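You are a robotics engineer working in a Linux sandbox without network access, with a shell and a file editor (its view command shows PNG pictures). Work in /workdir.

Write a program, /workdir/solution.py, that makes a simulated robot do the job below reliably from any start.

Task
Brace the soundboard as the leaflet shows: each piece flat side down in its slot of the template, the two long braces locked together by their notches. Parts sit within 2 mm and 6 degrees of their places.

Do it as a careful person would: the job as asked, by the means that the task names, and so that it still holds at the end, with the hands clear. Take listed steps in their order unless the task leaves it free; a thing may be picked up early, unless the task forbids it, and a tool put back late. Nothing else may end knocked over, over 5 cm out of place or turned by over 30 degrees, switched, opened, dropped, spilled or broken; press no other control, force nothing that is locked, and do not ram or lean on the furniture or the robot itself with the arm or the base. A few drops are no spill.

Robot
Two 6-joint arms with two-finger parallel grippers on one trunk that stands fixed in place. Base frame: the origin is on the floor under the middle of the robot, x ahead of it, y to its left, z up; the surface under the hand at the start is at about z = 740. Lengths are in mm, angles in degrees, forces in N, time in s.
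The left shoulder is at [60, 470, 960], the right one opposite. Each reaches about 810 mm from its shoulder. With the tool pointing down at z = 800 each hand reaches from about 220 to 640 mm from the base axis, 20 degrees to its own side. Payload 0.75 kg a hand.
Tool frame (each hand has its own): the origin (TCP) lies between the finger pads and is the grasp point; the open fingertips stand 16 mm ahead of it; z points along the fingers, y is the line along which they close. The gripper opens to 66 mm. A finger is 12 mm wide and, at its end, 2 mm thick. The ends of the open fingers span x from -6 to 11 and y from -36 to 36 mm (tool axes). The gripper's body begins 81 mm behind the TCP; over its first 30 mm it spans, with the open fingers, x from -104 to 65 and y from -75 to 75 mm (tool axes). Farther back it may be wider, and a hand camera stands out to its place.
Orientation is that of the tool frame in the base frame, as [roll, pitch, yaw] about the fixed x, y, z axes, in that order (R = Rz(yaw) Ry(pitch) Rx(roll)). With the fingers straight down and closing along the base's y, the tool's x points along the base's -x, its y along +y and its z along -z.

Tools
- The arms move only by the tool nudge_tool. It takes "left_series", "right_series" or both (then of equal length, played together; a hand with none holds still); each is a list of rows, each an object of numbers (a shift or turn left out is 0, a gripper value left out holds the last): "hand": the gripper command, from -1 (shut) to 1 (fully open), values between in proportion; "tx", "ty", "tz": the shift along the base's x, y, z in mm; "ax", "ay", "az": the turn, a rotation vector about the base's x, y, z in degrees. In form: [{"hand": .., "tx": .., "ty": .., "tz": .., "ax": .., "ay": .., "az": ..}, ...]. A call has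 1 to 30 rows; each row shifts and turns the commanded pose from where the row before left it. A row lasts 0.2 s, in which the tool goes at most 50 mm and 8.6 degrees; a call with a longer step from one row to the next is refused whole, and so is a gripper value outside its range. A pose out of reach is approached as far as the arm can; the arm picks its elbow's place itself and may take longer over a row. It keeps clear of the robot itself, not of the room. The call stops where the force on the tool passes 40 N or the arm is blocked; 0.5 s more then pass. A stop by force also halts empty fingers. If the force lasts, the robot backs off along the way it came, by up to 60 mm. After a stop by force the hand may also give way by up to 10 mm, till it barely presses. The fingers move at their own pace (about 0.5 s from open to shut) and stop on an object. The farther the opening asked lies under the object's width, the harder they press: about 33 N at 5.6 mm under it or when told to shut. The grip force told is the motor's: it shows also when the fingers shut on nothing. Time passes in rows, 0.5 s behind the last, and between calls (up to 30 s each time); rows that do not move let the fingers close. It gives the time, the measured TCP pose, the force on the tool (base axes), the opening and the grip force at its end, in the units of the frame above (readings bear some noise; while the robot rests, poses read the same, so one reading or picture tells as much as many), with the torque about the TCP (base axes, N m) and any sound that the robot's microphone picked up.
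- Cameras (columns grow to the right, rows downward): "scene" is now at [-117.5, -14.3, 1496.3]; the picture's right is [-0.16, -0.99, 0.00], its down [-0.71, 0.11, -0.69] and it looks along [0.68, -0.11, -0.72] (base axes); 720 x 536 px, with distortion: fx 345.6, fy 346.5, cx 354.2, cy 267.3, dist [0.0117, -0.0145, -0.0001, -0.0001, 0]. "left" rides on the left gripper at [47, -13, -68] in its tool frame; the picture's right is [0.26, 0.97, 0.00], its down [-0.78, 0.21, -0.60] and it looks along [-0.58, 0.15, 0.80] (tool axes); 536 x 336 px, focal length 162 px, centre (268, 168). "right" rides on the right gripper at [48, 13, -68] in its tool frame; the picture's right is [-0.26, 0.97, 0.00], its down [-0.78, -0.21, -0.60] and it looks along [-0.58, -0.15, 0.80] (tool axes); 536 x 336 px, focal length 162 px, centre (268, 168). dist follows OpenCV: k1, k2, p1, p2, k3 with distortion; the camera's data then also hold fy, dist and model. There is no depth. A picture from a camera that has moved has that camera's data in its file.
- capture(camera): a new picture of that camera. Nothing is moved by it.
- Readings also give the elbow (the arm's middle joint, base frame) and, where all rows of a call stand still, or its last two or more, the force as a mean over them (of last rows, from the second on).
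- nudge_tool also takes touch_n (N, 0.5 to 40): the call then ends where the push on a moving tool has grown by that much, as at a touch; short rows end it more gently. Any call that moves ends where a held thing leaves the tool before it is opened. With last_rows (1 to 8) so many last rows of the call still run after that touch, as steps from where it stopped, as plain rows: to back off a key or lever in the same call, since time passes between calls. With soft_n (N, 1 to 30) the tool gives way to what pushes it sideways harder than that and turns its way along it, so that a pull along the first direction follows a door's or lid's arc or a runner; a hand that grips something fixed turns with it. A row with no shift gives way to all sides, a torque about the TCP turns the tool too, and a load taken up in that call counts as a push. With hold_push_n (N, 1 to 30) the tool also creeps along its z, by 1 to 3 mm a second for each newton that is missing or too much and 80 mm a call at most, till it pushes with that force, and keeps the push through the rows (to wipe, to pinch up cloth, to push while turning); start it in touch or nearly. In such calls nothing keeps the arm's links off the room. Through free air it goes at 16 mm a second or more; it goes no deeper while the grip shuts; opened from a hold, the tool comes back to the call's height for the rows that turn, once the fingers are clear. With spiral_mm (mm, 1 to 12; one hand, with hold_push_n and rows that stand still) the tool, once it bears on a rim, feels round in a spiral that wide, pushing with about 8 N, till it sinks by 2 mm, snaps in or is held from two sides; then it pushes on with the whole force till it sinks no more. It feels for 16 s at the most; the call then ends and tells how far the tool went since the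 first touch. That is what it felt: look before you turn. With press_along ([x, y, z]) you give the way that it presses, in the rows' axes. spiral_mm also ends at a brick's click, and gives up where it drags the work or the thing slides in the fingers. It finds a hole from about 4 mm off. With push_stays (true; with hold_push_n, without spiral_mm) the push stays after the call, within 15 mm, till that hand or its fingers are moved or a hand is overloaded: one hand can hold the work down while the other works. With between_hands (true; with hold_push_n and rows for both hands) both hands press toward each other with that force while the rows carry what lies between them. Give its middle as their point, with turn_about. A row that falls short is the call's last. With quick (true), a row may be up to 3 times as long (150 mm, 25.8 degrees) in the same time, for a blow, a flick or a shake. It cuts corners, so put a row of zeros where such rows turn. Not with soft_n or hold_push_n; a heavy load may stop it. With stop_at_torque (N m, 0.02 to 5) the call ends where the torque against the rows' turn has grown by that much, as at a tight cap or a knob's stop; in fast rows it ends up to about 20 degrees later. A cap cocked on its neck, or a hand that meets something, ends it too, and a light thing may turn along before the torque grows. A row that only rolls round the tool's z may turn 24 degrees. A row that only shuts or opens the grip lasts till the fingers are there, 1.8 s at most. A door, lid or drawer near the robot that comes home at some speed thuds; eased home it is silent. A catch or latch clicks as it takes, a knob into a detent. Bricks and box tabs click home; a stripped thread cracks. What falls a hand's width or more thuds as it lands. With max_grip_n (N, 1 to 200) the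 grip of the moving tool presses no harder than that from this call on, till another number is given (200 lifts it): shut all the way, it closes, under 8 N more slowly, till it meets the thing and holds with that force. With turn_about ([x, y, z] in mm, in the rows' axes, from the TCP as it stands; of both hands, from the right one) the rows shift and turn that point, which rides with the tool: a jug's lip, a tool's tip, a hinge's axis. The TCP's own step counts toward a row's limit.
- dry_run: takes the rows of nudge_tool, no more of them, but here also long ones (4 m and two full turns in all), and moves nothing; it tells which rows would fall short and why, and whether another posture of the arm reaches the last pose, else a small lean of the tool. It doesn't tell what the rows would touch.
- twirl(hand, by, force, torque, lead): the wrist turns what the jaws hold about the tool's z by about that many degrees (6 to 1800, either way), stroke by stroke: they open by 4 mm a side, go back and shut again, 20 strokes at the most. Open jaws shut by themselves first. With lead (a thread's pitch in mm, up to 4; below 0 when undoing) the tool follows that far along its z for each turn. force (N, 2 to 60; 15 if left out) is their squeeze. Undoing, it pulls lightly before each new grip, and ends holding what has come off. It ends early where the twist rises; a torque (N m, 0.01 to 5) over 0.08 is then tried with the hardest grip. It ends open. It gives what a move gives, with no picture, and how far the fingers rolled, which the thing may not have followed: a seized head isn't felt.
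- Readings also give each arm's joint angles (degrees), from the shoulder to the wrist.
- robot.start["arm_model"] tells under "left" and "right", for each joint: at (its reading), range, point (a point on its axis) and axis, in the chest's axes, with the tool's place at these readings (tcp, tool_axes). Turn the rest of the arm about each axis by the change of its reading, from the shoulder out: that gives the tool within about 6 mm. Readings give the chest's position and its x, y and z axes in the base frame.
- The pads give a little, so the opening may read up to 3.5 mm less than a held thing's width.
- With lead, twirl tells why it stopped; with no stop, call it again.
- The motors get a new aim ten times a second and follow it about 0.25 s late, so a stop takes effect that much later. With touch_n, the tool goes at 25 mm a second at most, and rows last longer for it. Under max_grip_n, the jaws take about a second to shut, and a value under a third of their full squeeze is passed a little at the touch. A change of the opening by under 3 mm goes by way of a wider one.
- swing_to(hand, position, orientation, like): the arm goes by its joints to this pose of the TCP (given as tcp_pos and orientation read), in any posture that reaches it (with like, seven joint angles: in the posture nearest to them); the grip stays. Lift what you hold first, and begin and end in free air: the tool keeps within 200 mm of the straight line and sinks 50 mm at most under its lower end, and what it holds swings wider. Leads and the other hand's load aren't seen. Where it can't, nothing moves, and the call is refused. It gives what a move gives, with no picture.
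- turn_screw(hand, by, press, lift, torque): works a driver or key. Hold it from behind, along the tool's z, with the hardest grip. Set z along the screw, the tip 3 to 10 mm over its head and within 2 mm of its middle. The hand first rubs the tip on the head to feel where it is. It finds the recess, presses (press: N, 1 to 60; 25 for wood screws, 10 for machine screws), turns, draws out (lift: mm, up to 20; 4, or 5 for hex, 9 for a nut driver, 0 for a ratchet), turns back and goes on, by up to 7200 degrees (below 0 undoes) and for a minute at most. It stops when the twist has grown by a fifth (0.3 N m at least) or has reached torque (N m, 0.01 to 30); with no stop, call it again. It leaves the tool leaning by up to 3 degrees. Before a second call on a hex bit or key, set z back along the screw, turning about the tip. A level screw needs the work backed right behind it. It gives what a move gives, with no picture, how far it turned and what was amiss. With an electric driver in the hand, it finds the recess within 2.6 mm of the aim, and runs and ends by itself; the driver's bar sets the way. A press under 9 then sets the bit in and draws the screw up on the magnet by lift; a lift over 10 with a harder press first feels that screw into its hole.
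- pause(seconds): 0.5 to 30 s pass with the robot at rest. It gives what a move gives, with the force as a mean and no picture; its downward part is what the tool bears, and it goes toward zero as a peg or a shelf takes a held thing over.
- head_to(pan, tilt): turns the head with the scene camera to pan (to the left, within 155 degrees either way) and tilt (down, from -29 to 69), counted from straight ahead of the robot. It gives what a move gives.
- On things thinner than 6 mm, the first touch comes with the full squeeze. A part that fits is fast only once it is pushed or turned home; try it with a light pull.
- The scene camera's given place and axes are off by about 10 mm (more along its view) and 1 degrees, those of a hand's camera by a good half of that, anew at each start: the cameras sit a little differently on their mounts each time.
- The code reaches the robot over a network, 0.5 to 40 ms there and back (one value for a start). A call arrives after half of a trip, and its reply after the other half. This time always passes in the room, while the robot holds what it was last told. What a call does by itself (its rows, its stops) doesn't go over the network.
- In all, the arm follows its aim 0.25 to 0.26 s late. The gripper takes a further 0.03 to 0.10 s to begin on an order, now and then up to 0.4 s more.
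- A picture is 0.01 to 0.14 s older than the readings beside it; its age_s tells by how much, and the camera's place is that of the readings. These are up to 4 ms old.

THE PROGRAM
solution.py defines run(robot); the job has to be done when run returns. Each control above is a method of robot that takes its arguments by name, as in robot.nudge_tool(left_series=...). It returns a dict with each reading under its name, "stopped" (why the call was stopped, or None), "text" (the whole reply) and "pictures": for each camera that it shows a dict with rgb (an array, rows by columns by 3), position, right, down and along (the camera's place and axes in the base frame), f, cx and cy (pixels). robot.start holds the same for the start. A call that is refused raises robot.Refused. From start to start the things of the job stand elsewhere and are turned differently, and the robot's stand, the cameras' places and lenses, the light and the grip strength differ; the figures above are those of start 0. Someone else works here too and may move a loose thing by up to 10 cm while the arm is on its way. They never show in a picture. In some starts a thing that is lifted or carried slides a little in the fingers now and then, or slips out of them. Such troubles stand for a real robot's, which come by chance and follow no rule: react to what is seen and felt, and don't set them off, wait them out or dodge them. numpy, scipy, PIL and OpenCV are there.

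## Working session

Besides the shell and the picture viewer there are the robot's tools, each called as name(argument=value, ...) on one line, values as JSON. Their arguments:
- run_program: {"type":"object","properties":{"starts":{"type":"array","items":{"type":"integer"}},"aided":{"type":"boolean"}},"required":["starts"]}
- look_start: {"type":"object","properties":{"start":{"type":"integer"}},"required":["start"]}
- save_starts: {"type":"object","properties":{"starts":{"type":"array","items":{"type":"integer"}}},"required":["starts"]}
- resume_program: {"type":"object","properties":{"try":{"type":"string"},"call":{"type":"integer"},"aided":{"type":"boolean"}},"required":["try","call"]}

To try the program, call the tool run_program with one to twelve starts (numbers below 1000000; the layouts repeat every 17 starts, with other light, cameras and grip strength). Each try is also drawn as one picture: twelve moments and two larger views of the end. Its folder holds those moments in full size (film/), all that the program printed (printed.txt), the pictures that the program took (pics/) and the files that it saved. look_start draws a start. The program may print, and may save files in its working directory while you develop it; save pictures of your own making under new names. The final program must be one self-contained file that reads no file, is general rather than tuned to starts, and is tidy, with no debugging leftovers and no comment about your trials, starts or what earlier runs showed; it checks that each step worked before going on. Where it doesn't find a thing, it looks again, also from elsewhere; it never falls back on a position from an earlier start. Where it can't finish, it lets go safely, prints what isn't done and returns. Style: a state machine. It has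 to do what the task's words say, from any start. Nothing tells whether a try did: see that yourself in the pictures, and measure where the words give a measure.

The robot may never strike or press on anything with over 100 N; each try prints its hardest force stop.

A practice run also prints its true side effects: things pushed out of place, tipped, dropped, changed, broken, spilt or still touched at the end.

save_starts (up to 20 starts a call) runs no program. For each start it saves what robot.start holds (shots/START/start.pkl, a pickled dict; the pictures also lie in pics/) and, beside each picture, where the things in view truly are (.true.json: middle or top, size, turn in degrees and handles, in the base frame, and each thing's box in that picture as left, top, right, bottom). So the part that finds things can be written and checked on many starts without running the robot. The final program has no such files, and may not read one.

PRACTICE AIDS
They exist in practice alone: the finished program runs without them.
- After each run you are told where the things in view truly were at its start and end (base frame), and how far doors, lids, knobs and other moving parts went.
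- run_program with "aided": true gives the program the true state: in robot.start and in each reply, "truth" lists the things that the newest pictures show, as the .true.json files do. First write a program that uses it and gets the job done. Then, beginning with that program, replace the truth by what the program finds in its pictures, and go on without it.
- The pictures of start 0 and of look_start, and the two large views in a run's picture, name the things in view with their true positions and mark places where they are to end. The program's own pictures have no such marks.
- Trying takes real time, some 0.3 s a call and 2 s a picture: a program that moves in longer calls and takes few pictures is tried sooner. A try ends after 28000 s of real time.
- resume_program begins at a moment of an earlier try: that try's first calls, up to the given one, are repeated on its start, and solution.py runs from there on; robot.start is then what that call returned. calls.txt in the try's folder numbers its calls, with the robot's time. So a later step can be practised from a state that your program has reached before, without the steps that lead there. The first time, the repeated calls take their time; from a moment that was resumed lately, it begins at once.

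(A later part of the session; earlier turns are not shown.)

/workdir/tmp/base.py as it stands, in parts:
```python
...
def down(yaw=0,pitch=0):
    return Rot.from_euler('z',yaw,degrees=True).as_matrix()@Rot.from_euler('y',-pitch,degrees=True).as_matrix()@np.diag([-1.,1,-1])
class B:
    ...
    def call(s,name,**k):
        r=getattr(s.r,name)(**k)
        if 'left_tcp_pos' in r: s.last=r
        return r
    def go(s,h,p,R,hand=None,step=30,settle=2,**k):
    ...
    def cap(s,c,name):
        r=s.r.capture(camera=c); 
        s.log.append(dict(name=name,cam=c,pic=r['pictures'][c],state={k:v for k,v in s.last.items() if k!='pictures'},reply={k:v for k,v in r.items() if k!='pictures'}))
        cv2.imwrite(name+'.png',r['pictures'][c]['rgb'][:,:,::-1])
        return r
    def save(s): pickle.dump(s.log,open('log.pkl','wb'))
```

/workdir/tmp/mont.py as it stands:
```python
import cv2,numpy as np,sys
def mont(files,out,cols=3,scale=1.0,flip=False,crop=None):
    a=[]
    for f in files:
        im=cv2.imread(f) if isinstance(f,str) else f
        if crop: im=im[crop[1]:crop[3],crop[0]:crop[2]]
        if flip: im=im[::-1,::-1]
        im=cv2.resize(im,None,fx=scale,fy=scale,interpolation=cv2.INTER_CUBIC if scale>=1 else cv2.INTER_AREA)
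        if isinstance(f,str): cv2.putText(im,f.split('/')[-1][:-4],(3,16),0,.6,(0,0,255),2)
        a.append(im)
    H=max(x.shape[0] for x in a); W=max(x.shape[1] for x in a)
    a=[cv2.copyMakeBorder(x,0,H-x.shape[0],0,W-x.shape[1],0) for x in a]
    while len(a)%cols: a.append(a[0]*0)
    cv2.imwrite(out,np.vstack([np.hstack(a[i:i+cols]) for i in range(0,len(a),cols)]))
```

View /workdir/tmp/v.png

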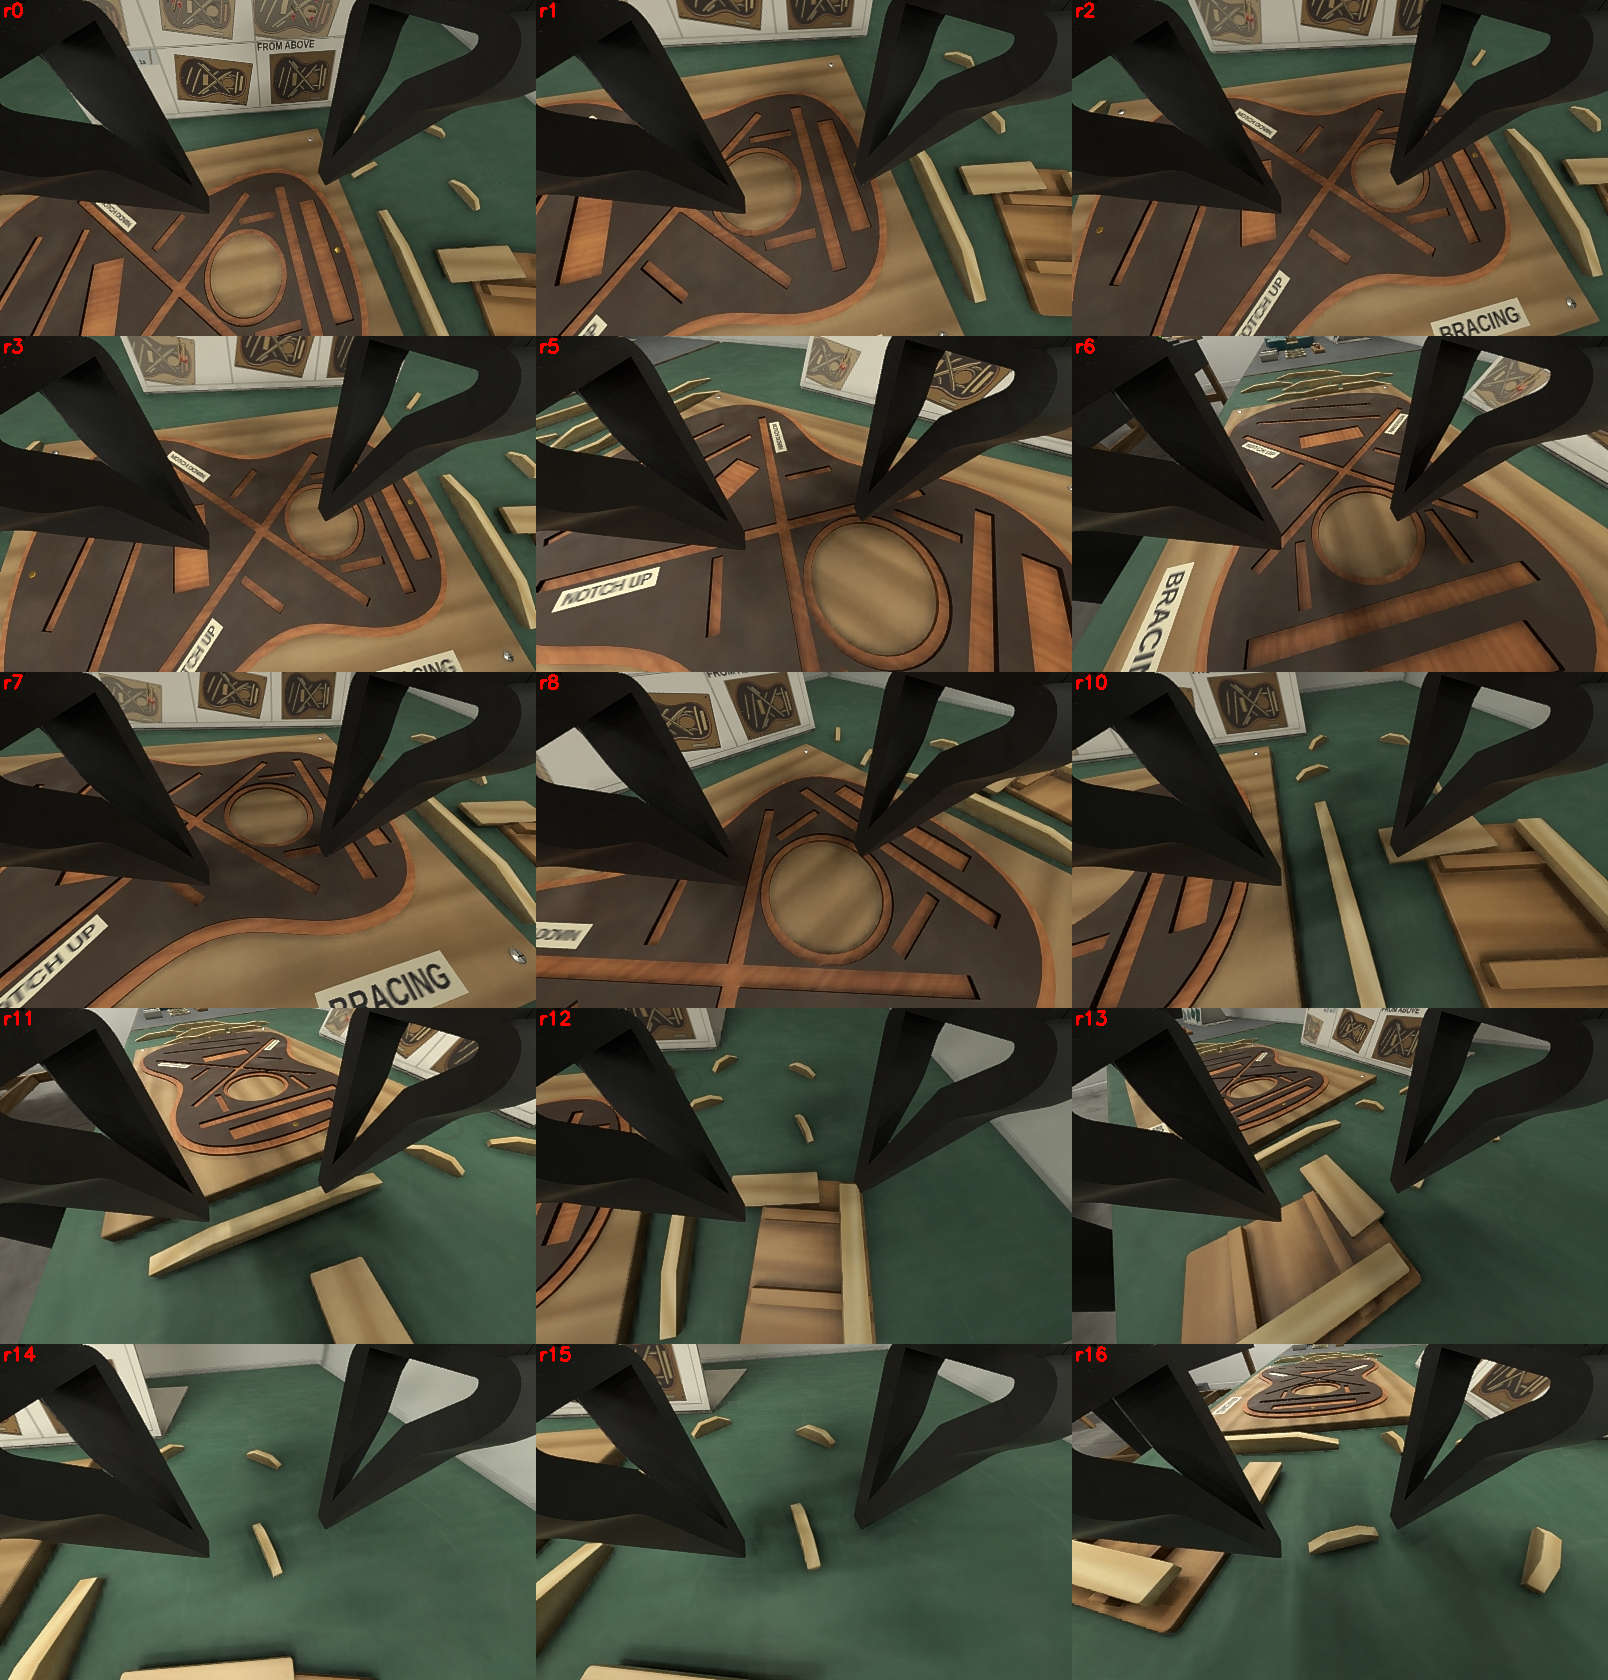

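View /workdir/tmp/v2.png

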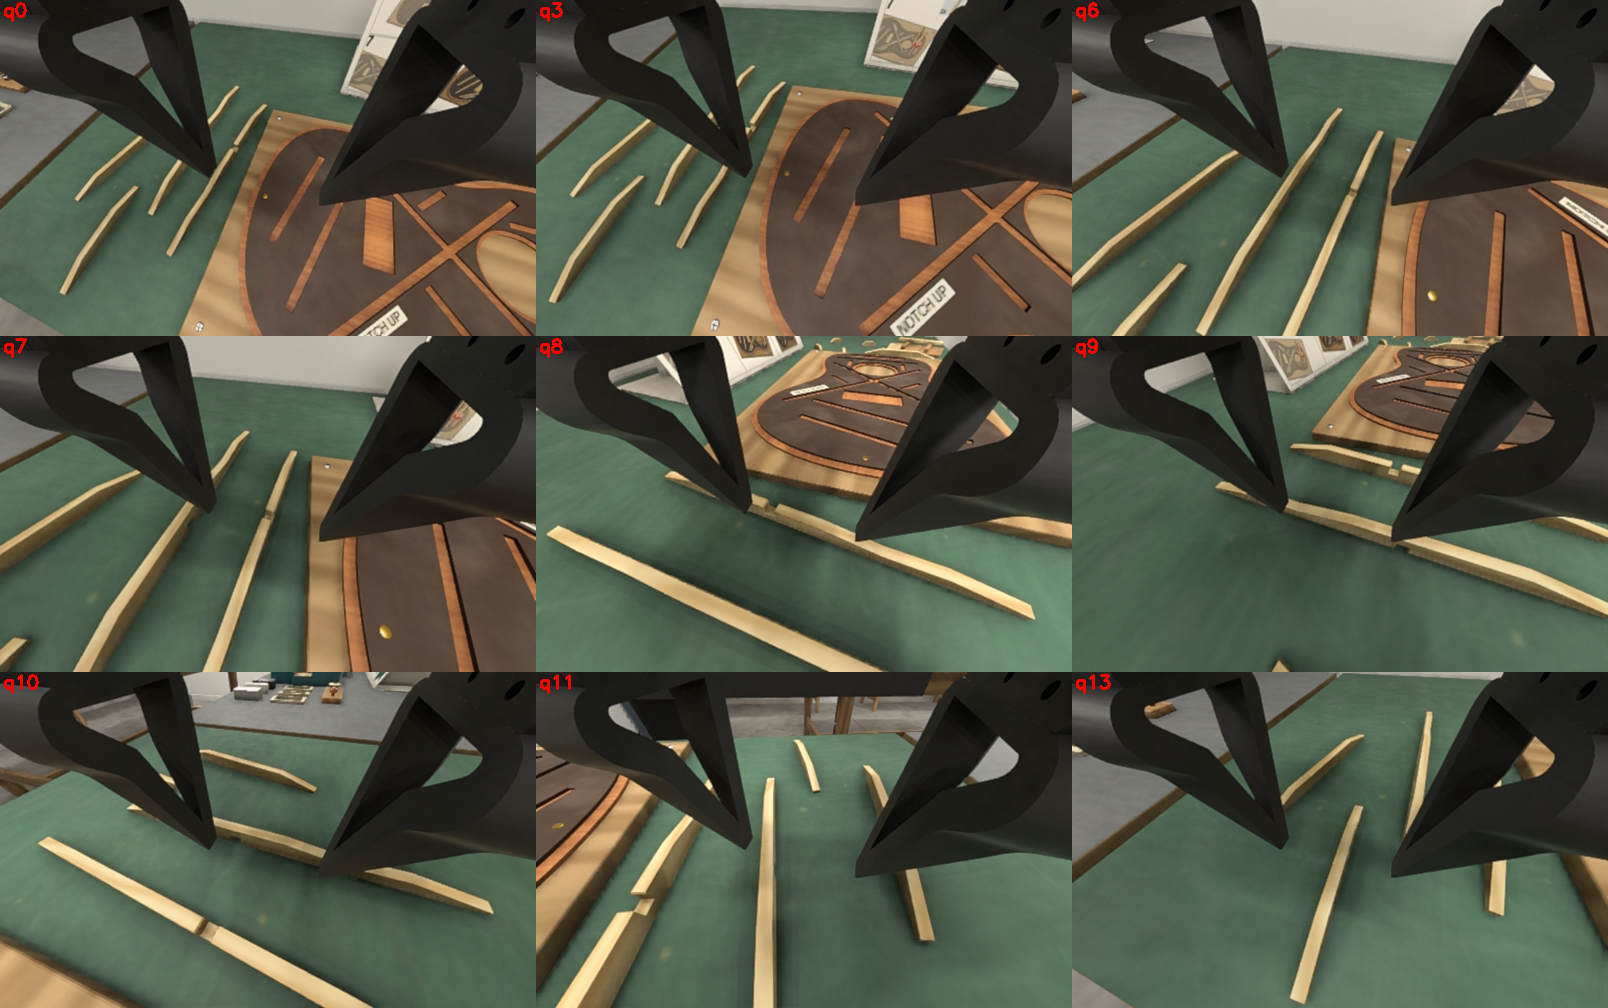

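```bash
cd /workdir/tmp; cat > cam.py <<'E'
import numpy as np, cv2, pickle
from scipy.spatial.transform import Rotation as Rot
def camR(p): 
    R=np.array([p['right'],p['down'],p['along']],float).T
    u,_,v=np.linalg.svd(R); return u@v
def proj(p,X,R=None,t=None):
    R=camR(p) if R is None else R; t=np.array(p['position']) if t is None else t
    Y=(X-t)@R; x=Y[...,0]/Y[...,2]; y=Y[...,1]/Y[...,2]
    if 'dist' in p:
        k1,k2,p1,p2,k3=p['dist']; r2=x*x+y*y; s=1+k1*r2+k2*r2*r2+k3*r2**3
        x,y=x*s+2*p1*x*y+p2*(r2+2*x*x),y*s+p1*(r2+2*y*y)+2*p2*x*y
    return np.stack([p['f']*x+p['cx'],p.get('fy',p['f'])*y+p['cy']],-1)
def ortho(p,x0,x1,y0,y1,z,s,R=None,t=None):
    xs=x1-np.arange(int((x1-x0)*s))/s; ys=y1-np.arange(int((y1-y0)*s))/s
    X=np.stack(np.broadcast_arrays(xs[:,None],ys[None],z),-1)
    uv=proj(p,X,R,t).astype(np.float32)
    return cv2.remap(p['rgb'][:,:,::-1],uv[...,0],uv[...,1],cv2.INTER_CUBIC)
def load(run): return {e['name']:e for e in pickle.load(open(f'/workdir/runs/{run}/log.pkl','rb'))}
E
python3 -c "
from cam import *
L=load('004_start0')
o=ortho(L['s']['pic'],340,740,-360,180,757,2.5)
for x in range(350,740,50): cv2.line(o,(0,int((740-x)*2.5)),(2000,int((740-x)*2.5)),(255,255,255),1); cv2.putText(o,str(x),(0,int((740-x)*2.5)),0,.5,(0,255,255))
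for y in range(-350,180,50): cv2.line(o,(int((180-y)*2.5),0),(int((180-y)*2.5),2000),(255,255,255),1); cv2.putText(o,str(y),(int((180-y)*2.5),12),0,.5,(0,255,255))
cv2.imwrite('v.png',o)
"
```

```text
(no output)
```

View /workdir/tmp/v.png

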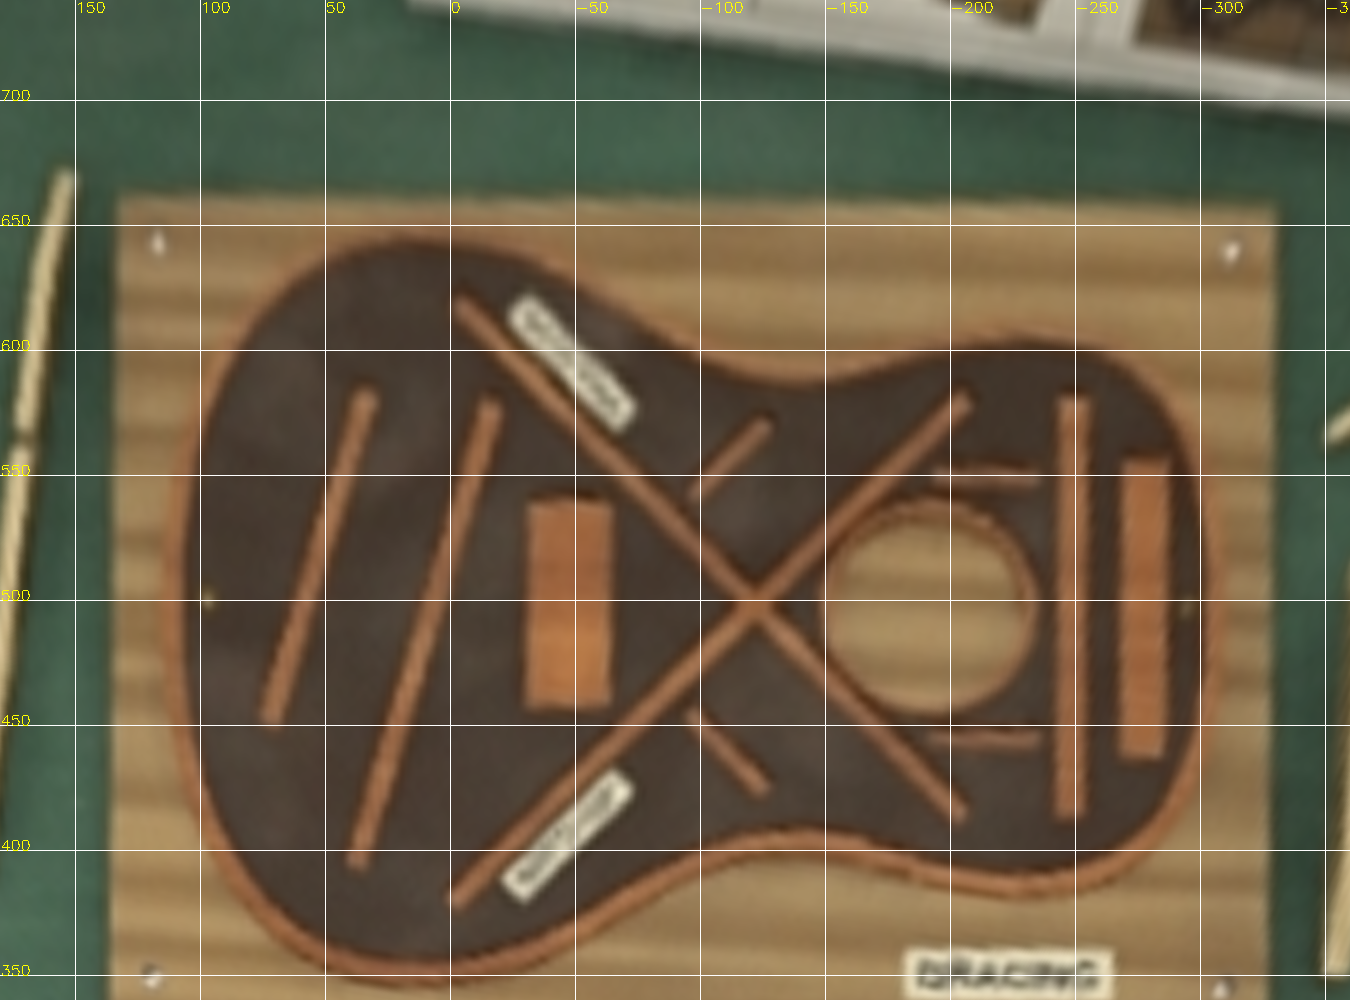

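```bash
cd /workdir/tmp; python3 -c "
from mont import *
import cv2
def c(n,x,y): 
    im=cv2.imread('../runs/004_start0/%s.png'%n)[::-1,::-1][y:y+100,x:x+170]
    return (255*(im/255.)**0.6).astype('uint8')
mont([c('r7',180,130),c('r15',180,130),c('q11',180,130),c('l3',180,120),c('r5',190,190),c('q10',140,200)],'v.png',cols=2,scale=4.5)"
```

```text
(no output)
```

View /workdir/tmp/v.png

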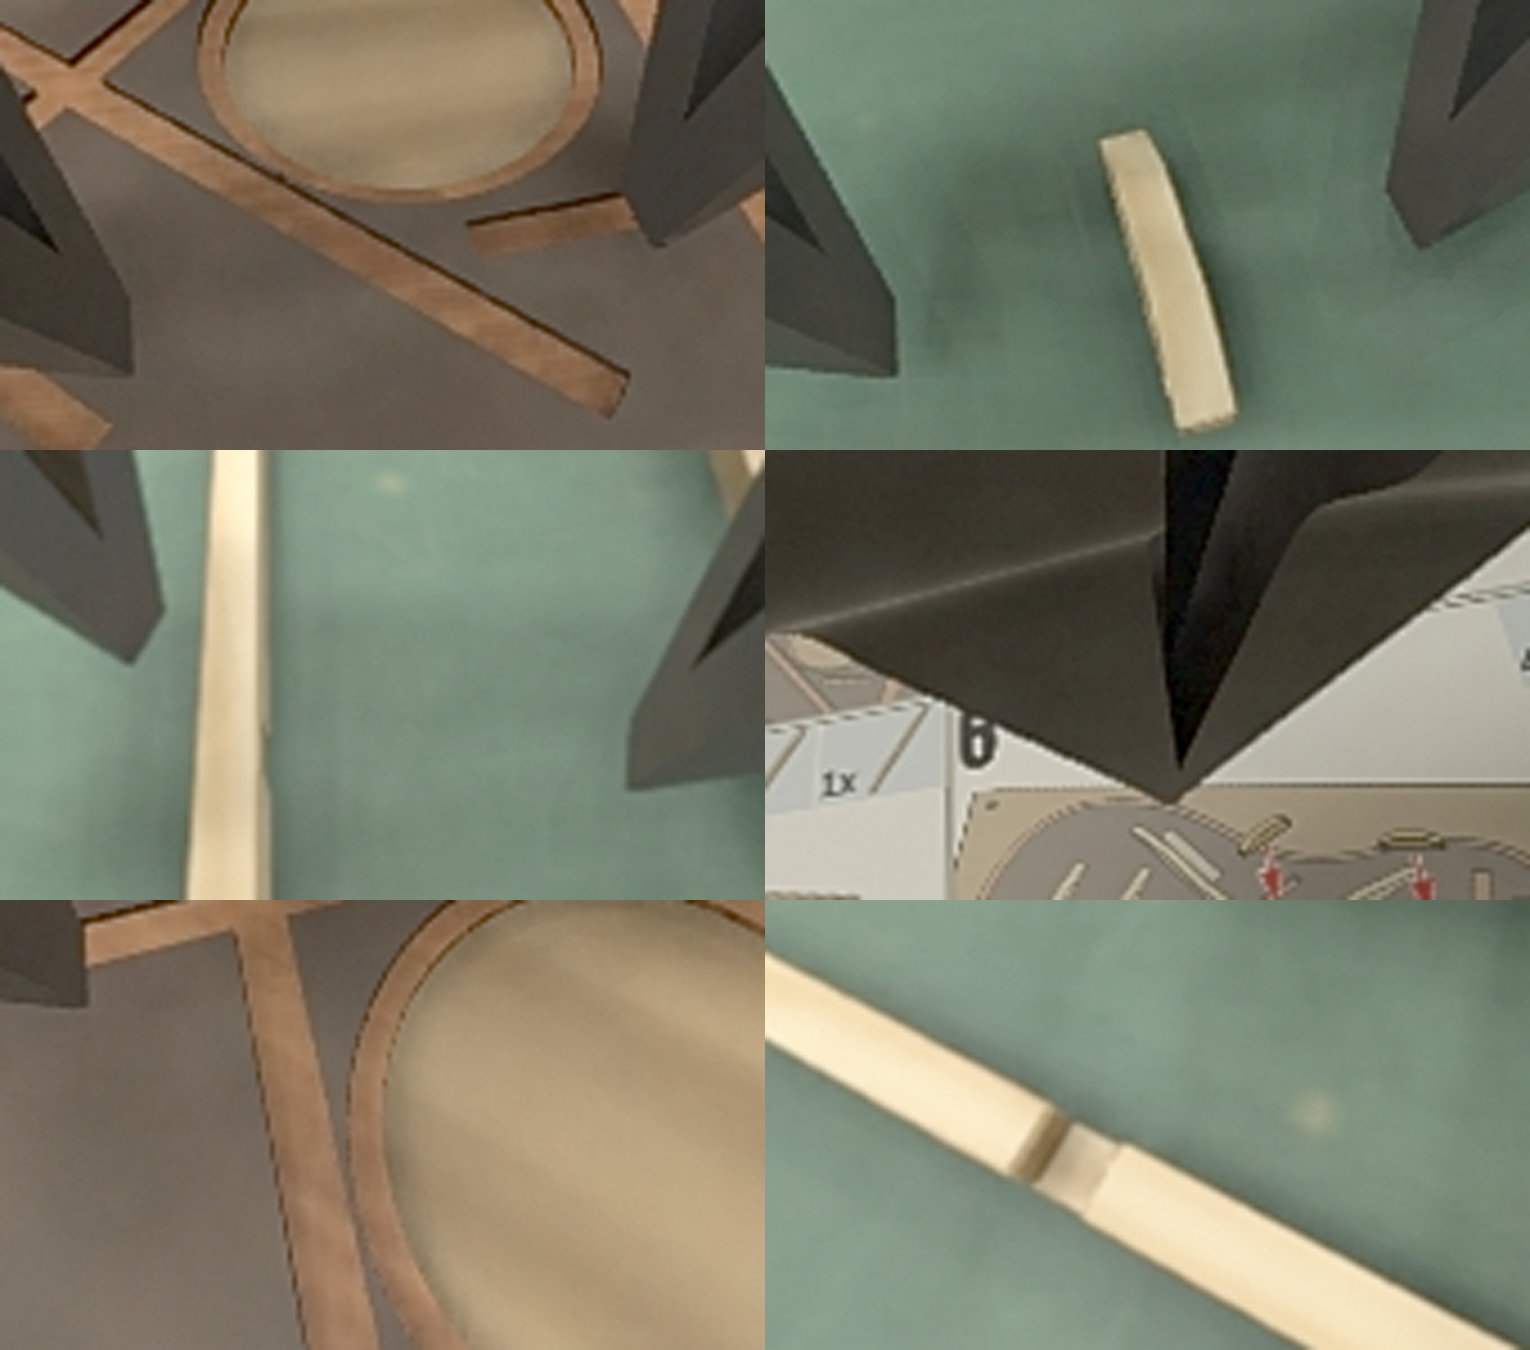

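```bash
cd /workdir/tmp; cat > tb.py <<'E'
from cam import *
from scipy.interpolate import CubicSpline
from scipy.optimize import least_squares
from scipy import ndimage
SL=np.array([[-18.5,-18.5,45,294,10],[-18.5,18.5,-45,294,10],[-74,0,90,86,34],[-132.5,-11.5,73.4,198,10],[-175,19,73.4,142,10],
 [-10,58.5,45,46,9],[-10,-58.5,-45,46,9],[92.5,52,0,46,9],[92.5,-52,0,46,9],[127.5,0,90,172,13],[155,0,90,122,20]],float)
OUT=np.array([(-229,0),(-226,42),(-214,90),(-194,122),(-166,140),(-134,146),(-102,142),(-70,128),(-38,108),(-10,94),(18,89),(50,94),(82,103),(114,106),(142,98),(164,78),(176,46),(181,0)],float)
TH=np.arctan2(OUT[:,1],OUT[:,0]+20)[::-1]; RR=np.hypot(OUT[:,1],OUT[:,0]+20)[::-1]
M0=np.r_[SL.ravel(),RR,70,45,3.]
def samples(M):
    SL=M[:55].reshape(11,5); RR=M[55:73]; hu,hr,T=M[73:]
    P=[];N=[];W=[]
    for i,(cu,cv,a,L,w) in enumerate(SL):
        d=np.array([np.cos(np.radians(a)),np.sin(np.radians(a))]); n=np.array([-d[1],d[0]]); c=np.array([cu,cv])
        L0,w0=M0[i*5+3:i*5+5]
        s=np.linspace(-L0/2+2.5,L0/2-2.5,int(L0/4))
        if i<2: s=s[abs(s-26)>9]
        for g in(1,-1):
            P.append(c+s[:,None]*d+g*w/2*n); N.append(np.tile(-g*n,(len(s),1))); W.append(np.full(len(s),w0))
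            q=np.linspace(-w0/2+2.5,w0/2-2.5,max(3,int(w0/3)))
            P.append(c+q[:,None]*n+g*L/2*d); N.append(np.tile(-g*d,(len(q),1))); W.append(np.full(len(q),L0))
    t=np.linspace(0,2*np.pi,60,endpoint=False); e=np.c_[np.cos(t),np.sin(t)]
    P.append([hu,0]+hr*e); N.append(-e); W.append(np.full(60,4.))
    cs=CubicSpline(TH,RR,bc_type='clamped'); t=np.linspace(0,np.pi,120); r=cs(t); dr=cs(t,1)
    e=np.c_[np.cos(t),np.sin(t)]; et=np.c_[-np.sin(t),np.cos(t)]
    p=[-20,0]+r[:,None]*e; n=r[:,None]*e-dr[:,None]*et; n/=np.linalg.norm(n,axis=1)[:,None]
    P+=[p,p*[1,-1]]; N+=[n,n*[1,-1]]; W.append(np.full(240,6.))
    return np.vstack(P),np.vstack(N),np.concatenate(W),T
def look(img,uv):
    return ndimage.map_coordinates(img,[uv[...,1]-.5,uv[...,0]-.5],order=1,mode='nearest')
def lift(P,N,T,t):
    facing=((t[:2]-P)*N).sum(1)>0
    return np.c_[P,np.where(facing,0,T)]
def upd(R,t,x,c):
    dR=Rot.from_rotvec(x[:3]).as_matrix(); return dR@R, c+dR@(t-c)+x[3:]
def fingers(rgb):
    g=cv2.GaussianBlur(rgb.astype(np.float32),(0,0),1)
    m=((g.max(2)<45)&(g[...,0]<1.2*g[...,1]+1)).astype(np.uint8)
    m=cv2.morphologyEx(m,cv2.MORPH_OPEN,np.ones((5,5)))
    n,l=cv2.connectedComponents(m); keep=np.unique(l[-3]); m=np.isin(l,keep[keep>0]).astype(np.uint8)
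    return cv2.dilate(m,np.ones((7,7))).astype(np.float32)
def coarse(p,R,t,M,rng,mask):
    P,N,W,T=samples(M); g=p['rgb'].astype(np.float32)
    f=((g[...,0]-g[...,1])/(g[...,0]+30)); f=np.clip((g[...,0]-g[...,1]-14)/30,0,1)*(1-mask)
    X=np.c_[P+N*3,np.zeros(len(P))][::3]; Xo=np.c_[P-N*7,np.zeros(len(P))][::3]
    mu=np.zeros(6); C=np.diag(np.r_[[.05]*3,[10.]*3]**2); c=t.copy()
    for sg in [5,5,4,4,3,3,2,2,1.5,1.5,1,1]:
        fb=cv2.GaussianBlur(f,(0,0),sg); fb=cv2.copyMakeBorder(fb[1:-1,1:-1],1,1,1,1,0)
        xs=rng.multivariate_normal(mu,C,500); dR=Rot.from_rotvec(xs[:,:3]).as_matrix()
        Rs=dR@R; ts=t+xs[:,3:]
        def sc(X):
            Y=(X[None]-ts[:,None])@Rs; z=np.maximum(Y[...,2],1)
            u=np.clip(p['f']*Y[...,0]/z+p['cx'],0,fb.shape[1]-1).astype(int); v=np.clip(p['f']*Y[...,1]/z+p['cy'],0,fb.shape[0]-1).astype(int)
            return fb[v,u].mean(1)
        s=sc(X)-sc(Xo); el=xs[np.argsort(-s)[:40]]
        C=.7*np.cov(el.T)*1.3+.3*C; mu=el.mean(0)
    return upd(R,t,mu,c)
def match(p,R,t,M,rng_px,mask):
    P,N,W,T=samples(M); X=lift(P,N,T,t); Y=(X-t)@R
    uv=proj(p,X,R,t); tg=proj(p,X+np.c_[-N[:,1],N[:,0],0*W]*.1,R,t)-uv; n=np.c_[tg[:,1],-tg[:,0]]; n/=np.linalg.norm(n,axis=1)[:,None]
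    dn=((proj(p,X+np.c_[N,0*W]*.1,R,t)-uv)*n).sum(1)*10; n*=np.sign(dn)[:,None]
    vis=(W-T*abs(((t[:2]-P)*N).sum(1))/t[2])*abs(dn)
    H,Wd=mask.shape
    ok=(Y[:,2]>10)&(uv[:,0]>4)&(uv[:,0]<Wd-4)&(uv[:,1]>4)&(uv[:,1]<H-4)&(vis>3.5)&(look(mask,uv)<.1)
    idx=np.where(ok)[0]; uv=uv[ok]; n=n[ok]
    s=np.arange(-rng_px-1,rng_px+1.01,.25)
    img=cv2.GaussianBlur(p['rgb'][...,0].astype(np.float32),(0,0),.6)
    pr=look(img,uv[:,None]+s[None,:,None]*n[:,None])
    g=pr[:,4:]-pr[:,:-4]; s=s[2:-2]; k=np.argmax((g*(1-.3*(s/rng_px)**2))[:,1:-1],1)+1; a=np.arange(len(k))
    gm=g[a,k]; w=np.clip(g-.5*gm[:,None],0,None)*(abs(s[None]-s[k][:,None])<1.3)
    off=(w*s).sum(1)/np.maximum(w.sum(1),1e-6); good=gm>12
    return idx[good],(uv+off[:,None]*n)[good],n[good],len(idx)
def fit(p,R,t,M,mask,rs=(6,4,3,2,2)):
    P,N,W,T=samples(M)
    for r in rs:
        i,q,n,nv=match(p,R,t,M,r,mask); X=lift(P,N,T,t)[i]
        fn=lambda x:((proj(p,X,*upd(R,t,x,t))-q)*n).sum(1)
        o=least_squares(fn,np.zeros(6),loss='cauchy',f_scale=r/4,x_scale=[.01]*3+[1]*3); R,t=upd(R,t,o.x,t)
    return R,t,np.median(abs(o.fun)),(abs(o.fun)<.7).sum(),nv
RT=np.array([[0,1,0],[-1,0,0],[0,0,1.]]); tT=np.array([498,-122,755.])
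if __name__=='__main__':
    L=load('004_start0'); L['x']=load('003_start0')['r0']; rng=np.random.default_rng(0); V=[]
    for k in ['x','r0','r1','r2','r3','r5','r6','r7','r8','r11','q0','q1','q2','q3','q6']:
        p=L[k]['pic']; mask=fingers(p['rgb']); R0=RT.T@camR(p); t0=RT.T@(p['position']-tT); best=None
        for tr in range(3):
            R,t=coarse(p,R0,t0,M0,rng,mask); r=fit(p,R,t,M0,mask)
            if best is None or r[3]>best[3]: best=r
        R,t=best[:2]; print(k,np.round(best[2:],2),np.round(RT@(t-t0),1),np.round(RT@Rot.from_matrix(R@R0.T).as_rotvec(degrees=True),1))
        V.append([k,p,mask,R,t])
    pickle.dump(V,open('V.pkl','wb'))
E
time python3 tb.py
```

```text
x [3.40e-01 5.97e+02 6.95e+02] [  2.1 -16.2   1. ] [2.3 1.9 2.1]
r0 [4.90e-01 3.60e+02 5.81e+02] [ -0.8 -15.7   0. ] [2.9 1.3 2.6]
r1 [  0.58 287.   514.  ] [ -1.  -13.    1.2] [3.1 0.8 1.3]
r2 [5.60e-01 3.63e+02 6.04e+02] [  2.4 -16.4   2.8] [3.1 1.9 2.1]
r3 [5.50e-01 3.65e+02 6.20e+02] [  2.  -17.1   2.7] [3.1 1.9 2.5]
r5 [4.50e-01 2.52e+02 4.86e+02] [  2.5 -14.3   0.3] [2.7 1.7 1.6]
r6 [3.30e-01 3.99e+02 5.83e+02] [ 1.9 -9.4 -2. ] [2.2 1.6 1.1]
r7 [3.30e-01 2.25e+02 3.72e+02] [  0.6 -14.5   1.4] [1.9 1.3 1.2]
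r8 [  0.57 206.   431.  ] [ -1.9 -15.    3.1] [2.7 1.1 1.3]
r11 [2.40e-01 2.37e+02 2.98e+02] [ 1.  -6.7 -3.7] [2.3 1.  0.5]
q0 [3.90e-01 3.82e+02 5.00e+02] [ -1.2 -17.1   0.5] [-0.2 -1.5  2.7]
q1 [  0.48 305.   446.  ] [ -0.5 -17.2  -5.6] [1.3 0.3 2.6]
q2 [  0.5 301.  476. ] [ -0.9 -17.3   2. ] [-0.1 -1.2  2.5]
q3 [  0.48 279.   396.  ] [ -2.2 -16.3  -1.7] [ 0.5 -0.6  2.5]
q6 [  0.34 109.   139.  ] [  8.  -16.8  -5.3] [-0.5  0.3  0.4]
real	0m23.806s
user	0m17.160s
sys	0m6.632s
```

```bash
cd /workdir/tmp; cat > tb2.py <<'E'
from tb import *
import tb
from scipy.sparse import lil_matrix
V=pickle.load(open('V.pkl','rb')); M=M0.copy(); nM=len(M); ex=np.zeros(4)
np.set_printoptions(suppress=True,linewidth=150)
for it,r in enumerate([4,3,2,2,2]):
    ms=[match(p,R,t,M,r,mask) for k,p,mask,R,t in V]
    def fn(x):
        m=M+x[:nM]; P,N,W,T=samples(m); out=[]; e=x[nM:nM+4]
        for j,((k,p,mask,R,t),(i,q,n,_)) in enumerate(zip(V,ms)):
            c=int(k[0]=='q'); R2,t2=upd(R,t,x[nM+4+6*j:nM+10+6*j],t)
            pp=dict(p,f=p['f']+e[c])
            out.append(((proj(pp,lift(P,N,T,t)[i],R2,t2)-q)*n).sum(1)+e[2+c])
        S=m[:55].reshape(11,5); a=np.radians(S[:2,2]); nn=np.c_[-np.sin(a),np.cos(a)]
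        out.append(np.r_[(S[:2,:2]*nn).sum(1),S[0,2]+S[1,2],S[0,3]+S[1,3]-2*294]*100); out.append((m-M0)*.01)
        return np.concatenate(out)
    x=np.zeros(nM+4+6*len(V)); x[nM:nM+4]=ex
    for gn in range(4):
        f0=fn(x); J=np.array([(fn(x+1e-4*e)-f0)/1e-4 for e in np.eye(len(x))]).T
        w=1/np.sqrt(1+(f0/(r/6))**2); w[-nM-4:]=1
        x-=np.linalg.lstsq(J*w[:,None],f0*w,rcond=None)[0]
    M=M+x[:nM]; ex=x[nM:nM+4]
    for j,v in enumerate(V): v[3],v[4]=upd(v[3],v[4],x[nM+4+6*j:nM+10+6*j],v[4])
    print(np.median(abs(fn(x))),ex.round(2))
print(M[:55].reshape(11,5).round(2)); print(M[55:].round(2))
pickle.dump((V,M),open('VM.pkl','wb'))
ims=[]
for k,p,mask,R,t in [V[5],V[8]]:
    im=cv2.resize(p['rgb'][:,:,::-1],None,fx=3,fy=3,interpolation=cv2.INTER_CUBIC); P,N,W,T=samples(M)
    for u in proj(p,lift(P,N,T,t),R,t): 
        if abs(u).max()<2000: cv2.circle(im,tuple(np.int32((u*3-.5)*8)),8,(255,255,0),-1,16,3)
    ims.append(im[:650])
cv2.imwrite('v.png',np.vstack(ims))
E
time python3 tb2.py
```

```text
0.5870432292635884 [ 0.24 -2.37  0.   -0.08]
0.08388598291739914 [ 0.25 -2.23 -0.   -0.08]
0.11316119381860144 [ 0.26 -3.88 -0.01 -0.08]
0.13811027656687994 [ 0.03 -2.37 -0.   -0.05]
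0.11726756176059247 [ 0.08 -6.95 -0.01 -0.07]
[[ -18.5   -18.49   44.99  293.92    8.89]
 [ -18.54   18.53  -44.99  294.08    8.84]
 [ -75.27    0.16   90.04   85.08   33.24]
 [-134.12  -12.87   73.94  197.88    8.93]
 [-177.88   17.1    73.95  142.21    8.97]
 [ -11.03   59.14   44.95   45.21    7.81]
 [ -11.    -59.07  -45.04   45.48    7.85]
 [  93.14   53.05   -0.06   45.58    7.83]
 [  93.08  -53.04   -0.     45.41    7.84]
 [ 128.14    0.04   90.01  171.65   11.84]
 [ 157.14    0.05   90.03  121.08   19.07]]
[202.16 203.37 201.58 191.85 172.45 147.39 119.85  98.31  95.11 108.23 134.72 164.86 188.56 204.21 213.82 216.66 215.   213.58  70.11  43.87   2.58]
real	0m19.140s
user	0m21.567s
sys	0m0.343s
```

View /workdir/tmp/v.png

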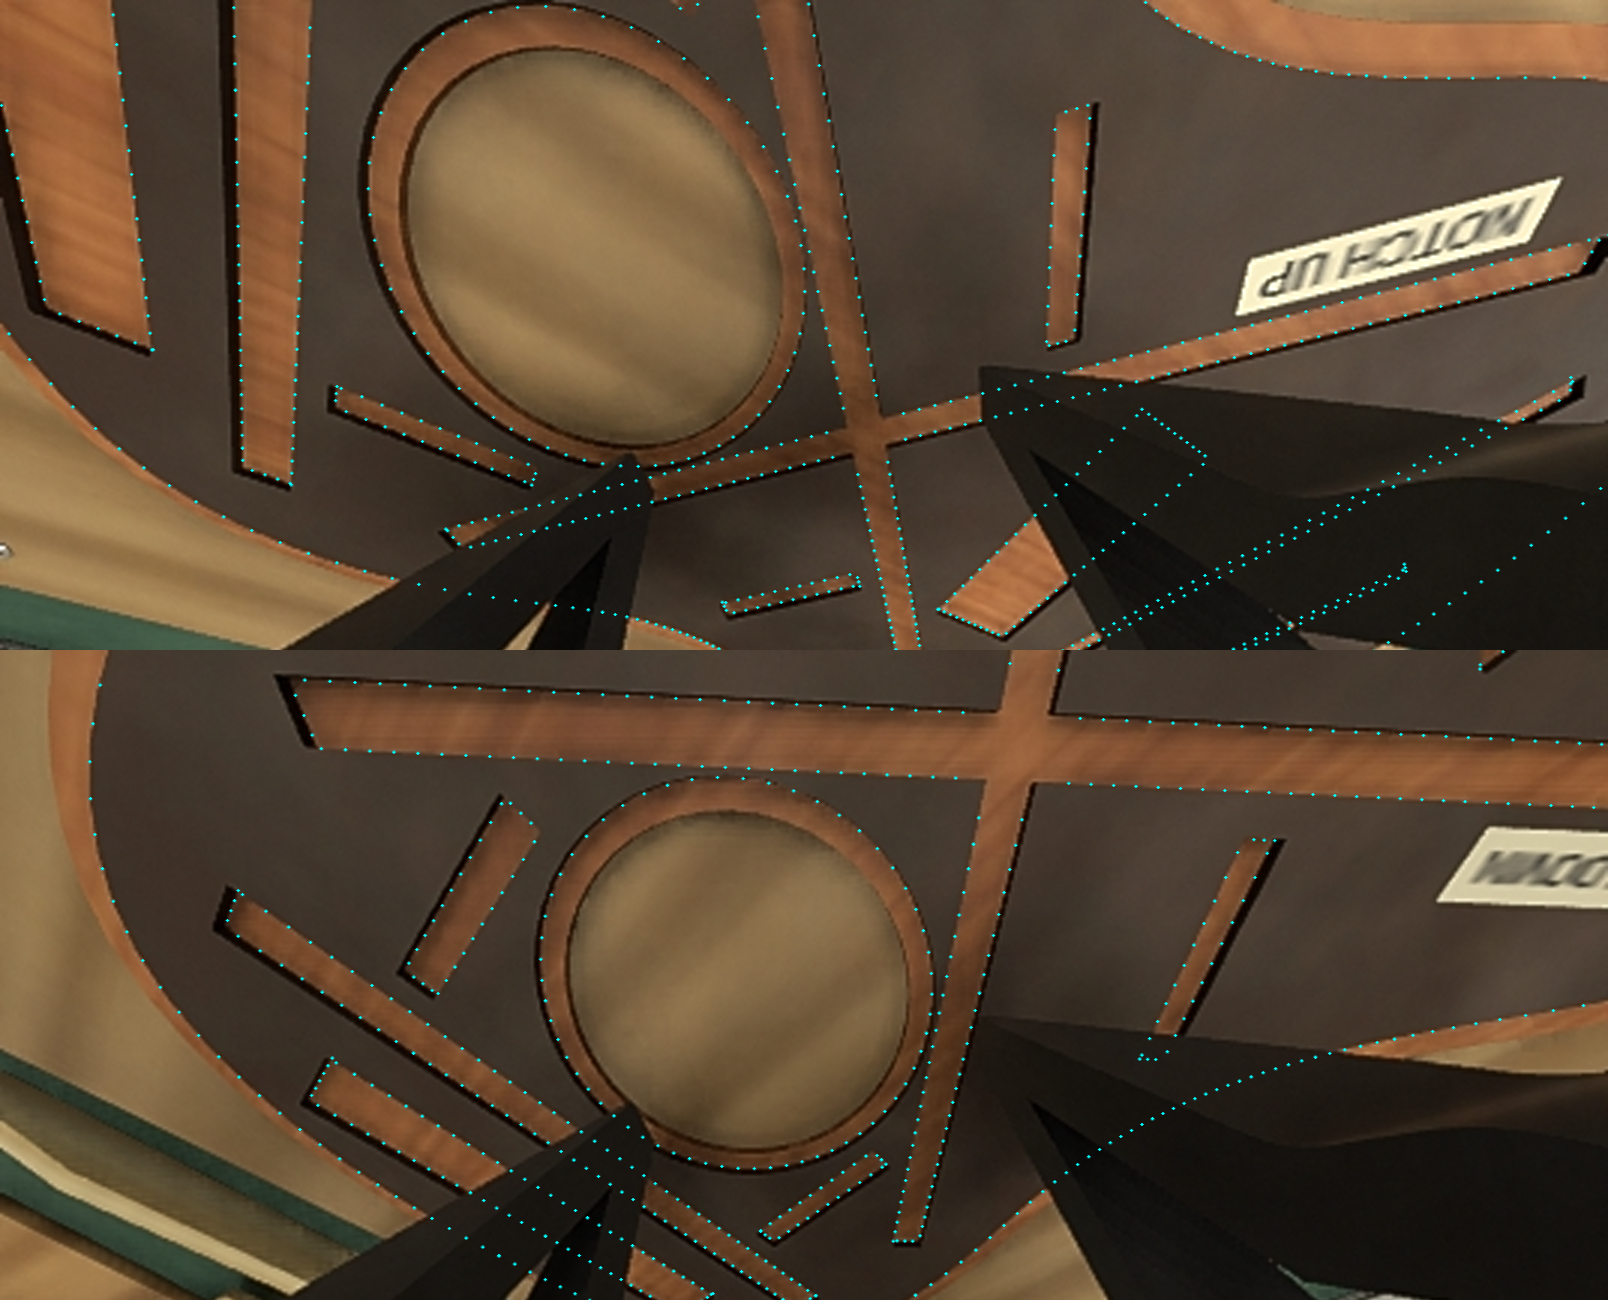

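```bash
cd /workdir/tmp; cat > kin.py <<'E'
from cam import *
def rot(ax,a):
    c,s=np.cos(a),np.sin(a)
    return np.array({'x':[[1,0,0],[0,c,-s],[0,s,c]],'y':[[c,0,s],[0,1,0],[-s,0,c]],'z':[[c,-s,0],[s,c,0],[0,0,1]]}[ax])
def rpy(o): return Rot.from_euler('xyz',o,degrees=True).as_matrix()
def fk(h,q,g=(300,60,300,200,0,0)):
    m=1 if h=='right' else -1
    q=np.radians(q); p=np.array([60,-470*m,960.])
    R=rot('z',m*q[0])@rot('y',q[1]); p=p+R@[g[1],0,g[0]]
    R=R@rot('y',q[2]-np.pi/2+g[4]); p=p+R@[g[2],0,0]
    R=R@rot('x',m*q[3])@rot('y',q[4]+g[5])@rot('x',m*q[5]); p=p+R@[g[3],0,0]
    return p,R@rot('y',np.pi/2)
if __name__=='__main__':
    np.set_printoptions(suppress=True,linewidth=150,precision=2)
    L=load('004_start0')
    for k,e in list(L.items())[::4]:
        h=e['cam']
        if h=='scene': continue
        s=e['state']; q=np.delete(s[h+'_joint angles'],2); p,R=fk(h,q)
        print(k,q,p-s[h+'_tcp_pos'],Rot.from_matrix(R@rpy(s[h+'_orientation']).T).as_rotvec(degrees=True), rpy(s[h+'_orientation']).T@(e['pic']['position']-np.array(s[h+'_tcp_pos'])),Rot.from_matrix(rpy(s[h+'_orientation']).T@camR(e['pic'])).as_rotvec(degrees=True))
E
python3 kin.py
```

```text
l0 [ 36.2  58.3  14.3 -19.9  75.7  32.8] [ 0.6   0.04 -0.91] [-0.09  0.01 -0.03] [ 47.99  13.09 -66.77] [-25.61 -33.35 100.76]
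l4 [ 23.3  67.4  14.4 -15.6  49.5  20.2] [ 0.61 -0.92 -0.17] [-0.05  0.01 -0.03] [ 48.14  12.33 -67.05] [-25.63 -33.27 100.78]
l8 [ 17.1  50.8  62.5 -21.   18.6  26. ] [ 0.61  0.34 -0.63] [-0.03  0.02  0.13] [ 48.1   12.63 -67.06] [-25.66 -33.17 100.78]
r3 [ 36.3  67.3  18.5   8.9 105.6  37.1] [ 0.3   0.1  -0.15] [ 0.04 -0.03  0.07] [ 47.24  12.71 -66.68] [-25.59 -33.37 100.71]
r7 [40.3 38.6 82.6 -2.4 61.  41.1] [ 0.26  0.26 -0.61] [-0.01  0.02  0.1 ] [ 47.46  12.89 -66.32] [-25.63 -33.29 100.72]
r11 [ 16.6  26.9 108.3   0.5  45.7 -63. ] [ 0.47  0.06 -0.05] [-0.   -0.04  0.05] [ 47.61  12.67 -66.91] [-25.77 -33.26 100.76]
r15 [ -2.2  39.2  90.9   0.1  49.9 -11.3] [ 0.05 -0.11 -0.38] [0.06 0.1  0.04] [ 47.27  12.77 -66.78] [-25.6  -33.23 100.75]
q2 [ 41.2  66.9  16.    7.4 106.2  42.5] [-0.01 -0.01 -0.  ] [-0.05  0.01 -0.12] [ 49.69 -12.87 -67.65] [-31.12 -23.91  72.4 ]
q6 [30.3 48.9 55.4  0.4 76.9 30.1] [ 0.23  0.11 -0.35] [-0.03  0.03 -0.1 ] [ 49.54 -12.74 -68.45] [-31.03 -23.91  72.43]
q10 [ 24.4  61.8  41.    0.3  80.2 113.8] [ 0.35 -0.1  -0.5 ] [ 0.04 -0.04 -0.07] [ 48.32 -10.58 -68.39] [-31.2  -23.94  72.39]
```

```bash
cd /workdir; cat tmp/base.py > solution.py; cat >> solution.py <<'E'
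def run(robot):
    b=B(robot); h='right'
    b.go(h,[480,-200,850],down(0))
    b.go(h,[480,-200,800],down(0))
    T=[]
    def rec(tag,rows):
        r=b.last; T.append(dict(tag=tag,rows=rows,**{k:v for k,v in r.items() if k not in('pictures','text','truth')}))
    def n(tag,rows,**k):
        b.call('nudge_tool',right_series=rows,**k); rec(tag,rows)
    rec('start',[])
    for i in range(3): b.call('pause',seconds=1); rec('pause',[])
    for i in range(3): n('zero',[{'tx':0}])
    for ax,st in(('tx',1),('ty',1),('tz',1),('az',.4)):
        for sg,k in((1,8),(-1,12),(1,4)):
            for i in range(k):
                n(ax,[{ax:sg*st}])
                if i==k-1 or i==3: b.cap(h,'c%d'%len(T))
    for i in range(3): b.call('pause',seconds=2); rec('pause',[])
    pickle.dump(T,open('T.pkl','wb'))
    b.save()
E
```

```text
(no output)
```

run_program(starts=[0])

```text
start 0: the program ran to its end; ended at 88 s after 127 calls; force stops 0; side effects: none; picture: runs/005_start0/film.png
truly, at the start (base frame, mm): notched long brace middle [539.0, 185.0, 748.0], turned -7.0 degrees; lapped long brace middle [576.0, 250.0, 748.0], turned 177.0 degrees; thick cross bar middle [444.0, -362.0, 748.0], turned -4.0 degrees; long tone bar middle [509.0, 359.0, 746.0], turned -13.0 degrees; short tone bar middle [390.0, 303.0, 746.0], turned 2.0 degrees; finger brace middle [667.0, -399.0, 745.0], turned 130.0 degrees; finger brace middle [588.0, -372.0, 745.0], turned -75.0 degrees; finger brace middle [525.0, -488.0, 745.0], turned -170.0 degrees; finger brace middle [630.0, -508.0, 745.0], turned 44.0 degrees; bridge plate middle [452.0, -444.0, 748.0], turned -99.0 degrees; flat neck brace middle [381.0, -496.0, 757.0], turned -16.0 degrees;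 ribbed rest middle [390.0, -466.0, 747.0], turned -106.0 degrees
truly, at the end (base frame, mm): notched long brace middle [539.0, 185.0, 748.0], turned -7.0 degrees; lapped long brace middle [576.0, 250.0, 748.0], turned 177.0 degrees; thick cross bar middle [444.0, -362.0, 748.0], turned -4.0 degrees; long tone bar middle [509.0, 359.0, 746.0], turned -13.0 degrees; short tone bar middle [390.0, 303.0, 746.0], turned 2.0 degrees; finger brace middle [667.0, -399.0, 745.0], turned 130.0 degrees; finger brace middle [588.0, -372.0, 745.0], turned -75.0 degrees; finger brace middle [525.0, -488.0, 745.0], turned -170.0 degrees; finger brace middle [630.0, -508.0, 745.0], turned 44.0 degrees; bridge plate middle [452.0, -444.0, 748.0], turned -99.0 degrees; flat neck brace middle [381.0, -496.0, 757.0], turned -16.0 degrees; ribbed rest middle [390.0, -466.0, 747.0], turned -106.0 degrees; leaflet middle [829.0, -190.0, 873.0], turned -97.0 degrees
right go [ 480 -200  850] err [-2.8 -3.5 -2.6] [-0.4  0.1 -0.1] None F [-2.5, -1.7, 0.9] t 2.9 []
right go [ 480 -200  800] err [3.4 0.8 5.5] [-0.  -0.5 -0.1] None F [0.8, 0.6, 2.4] t 4.2 []
```

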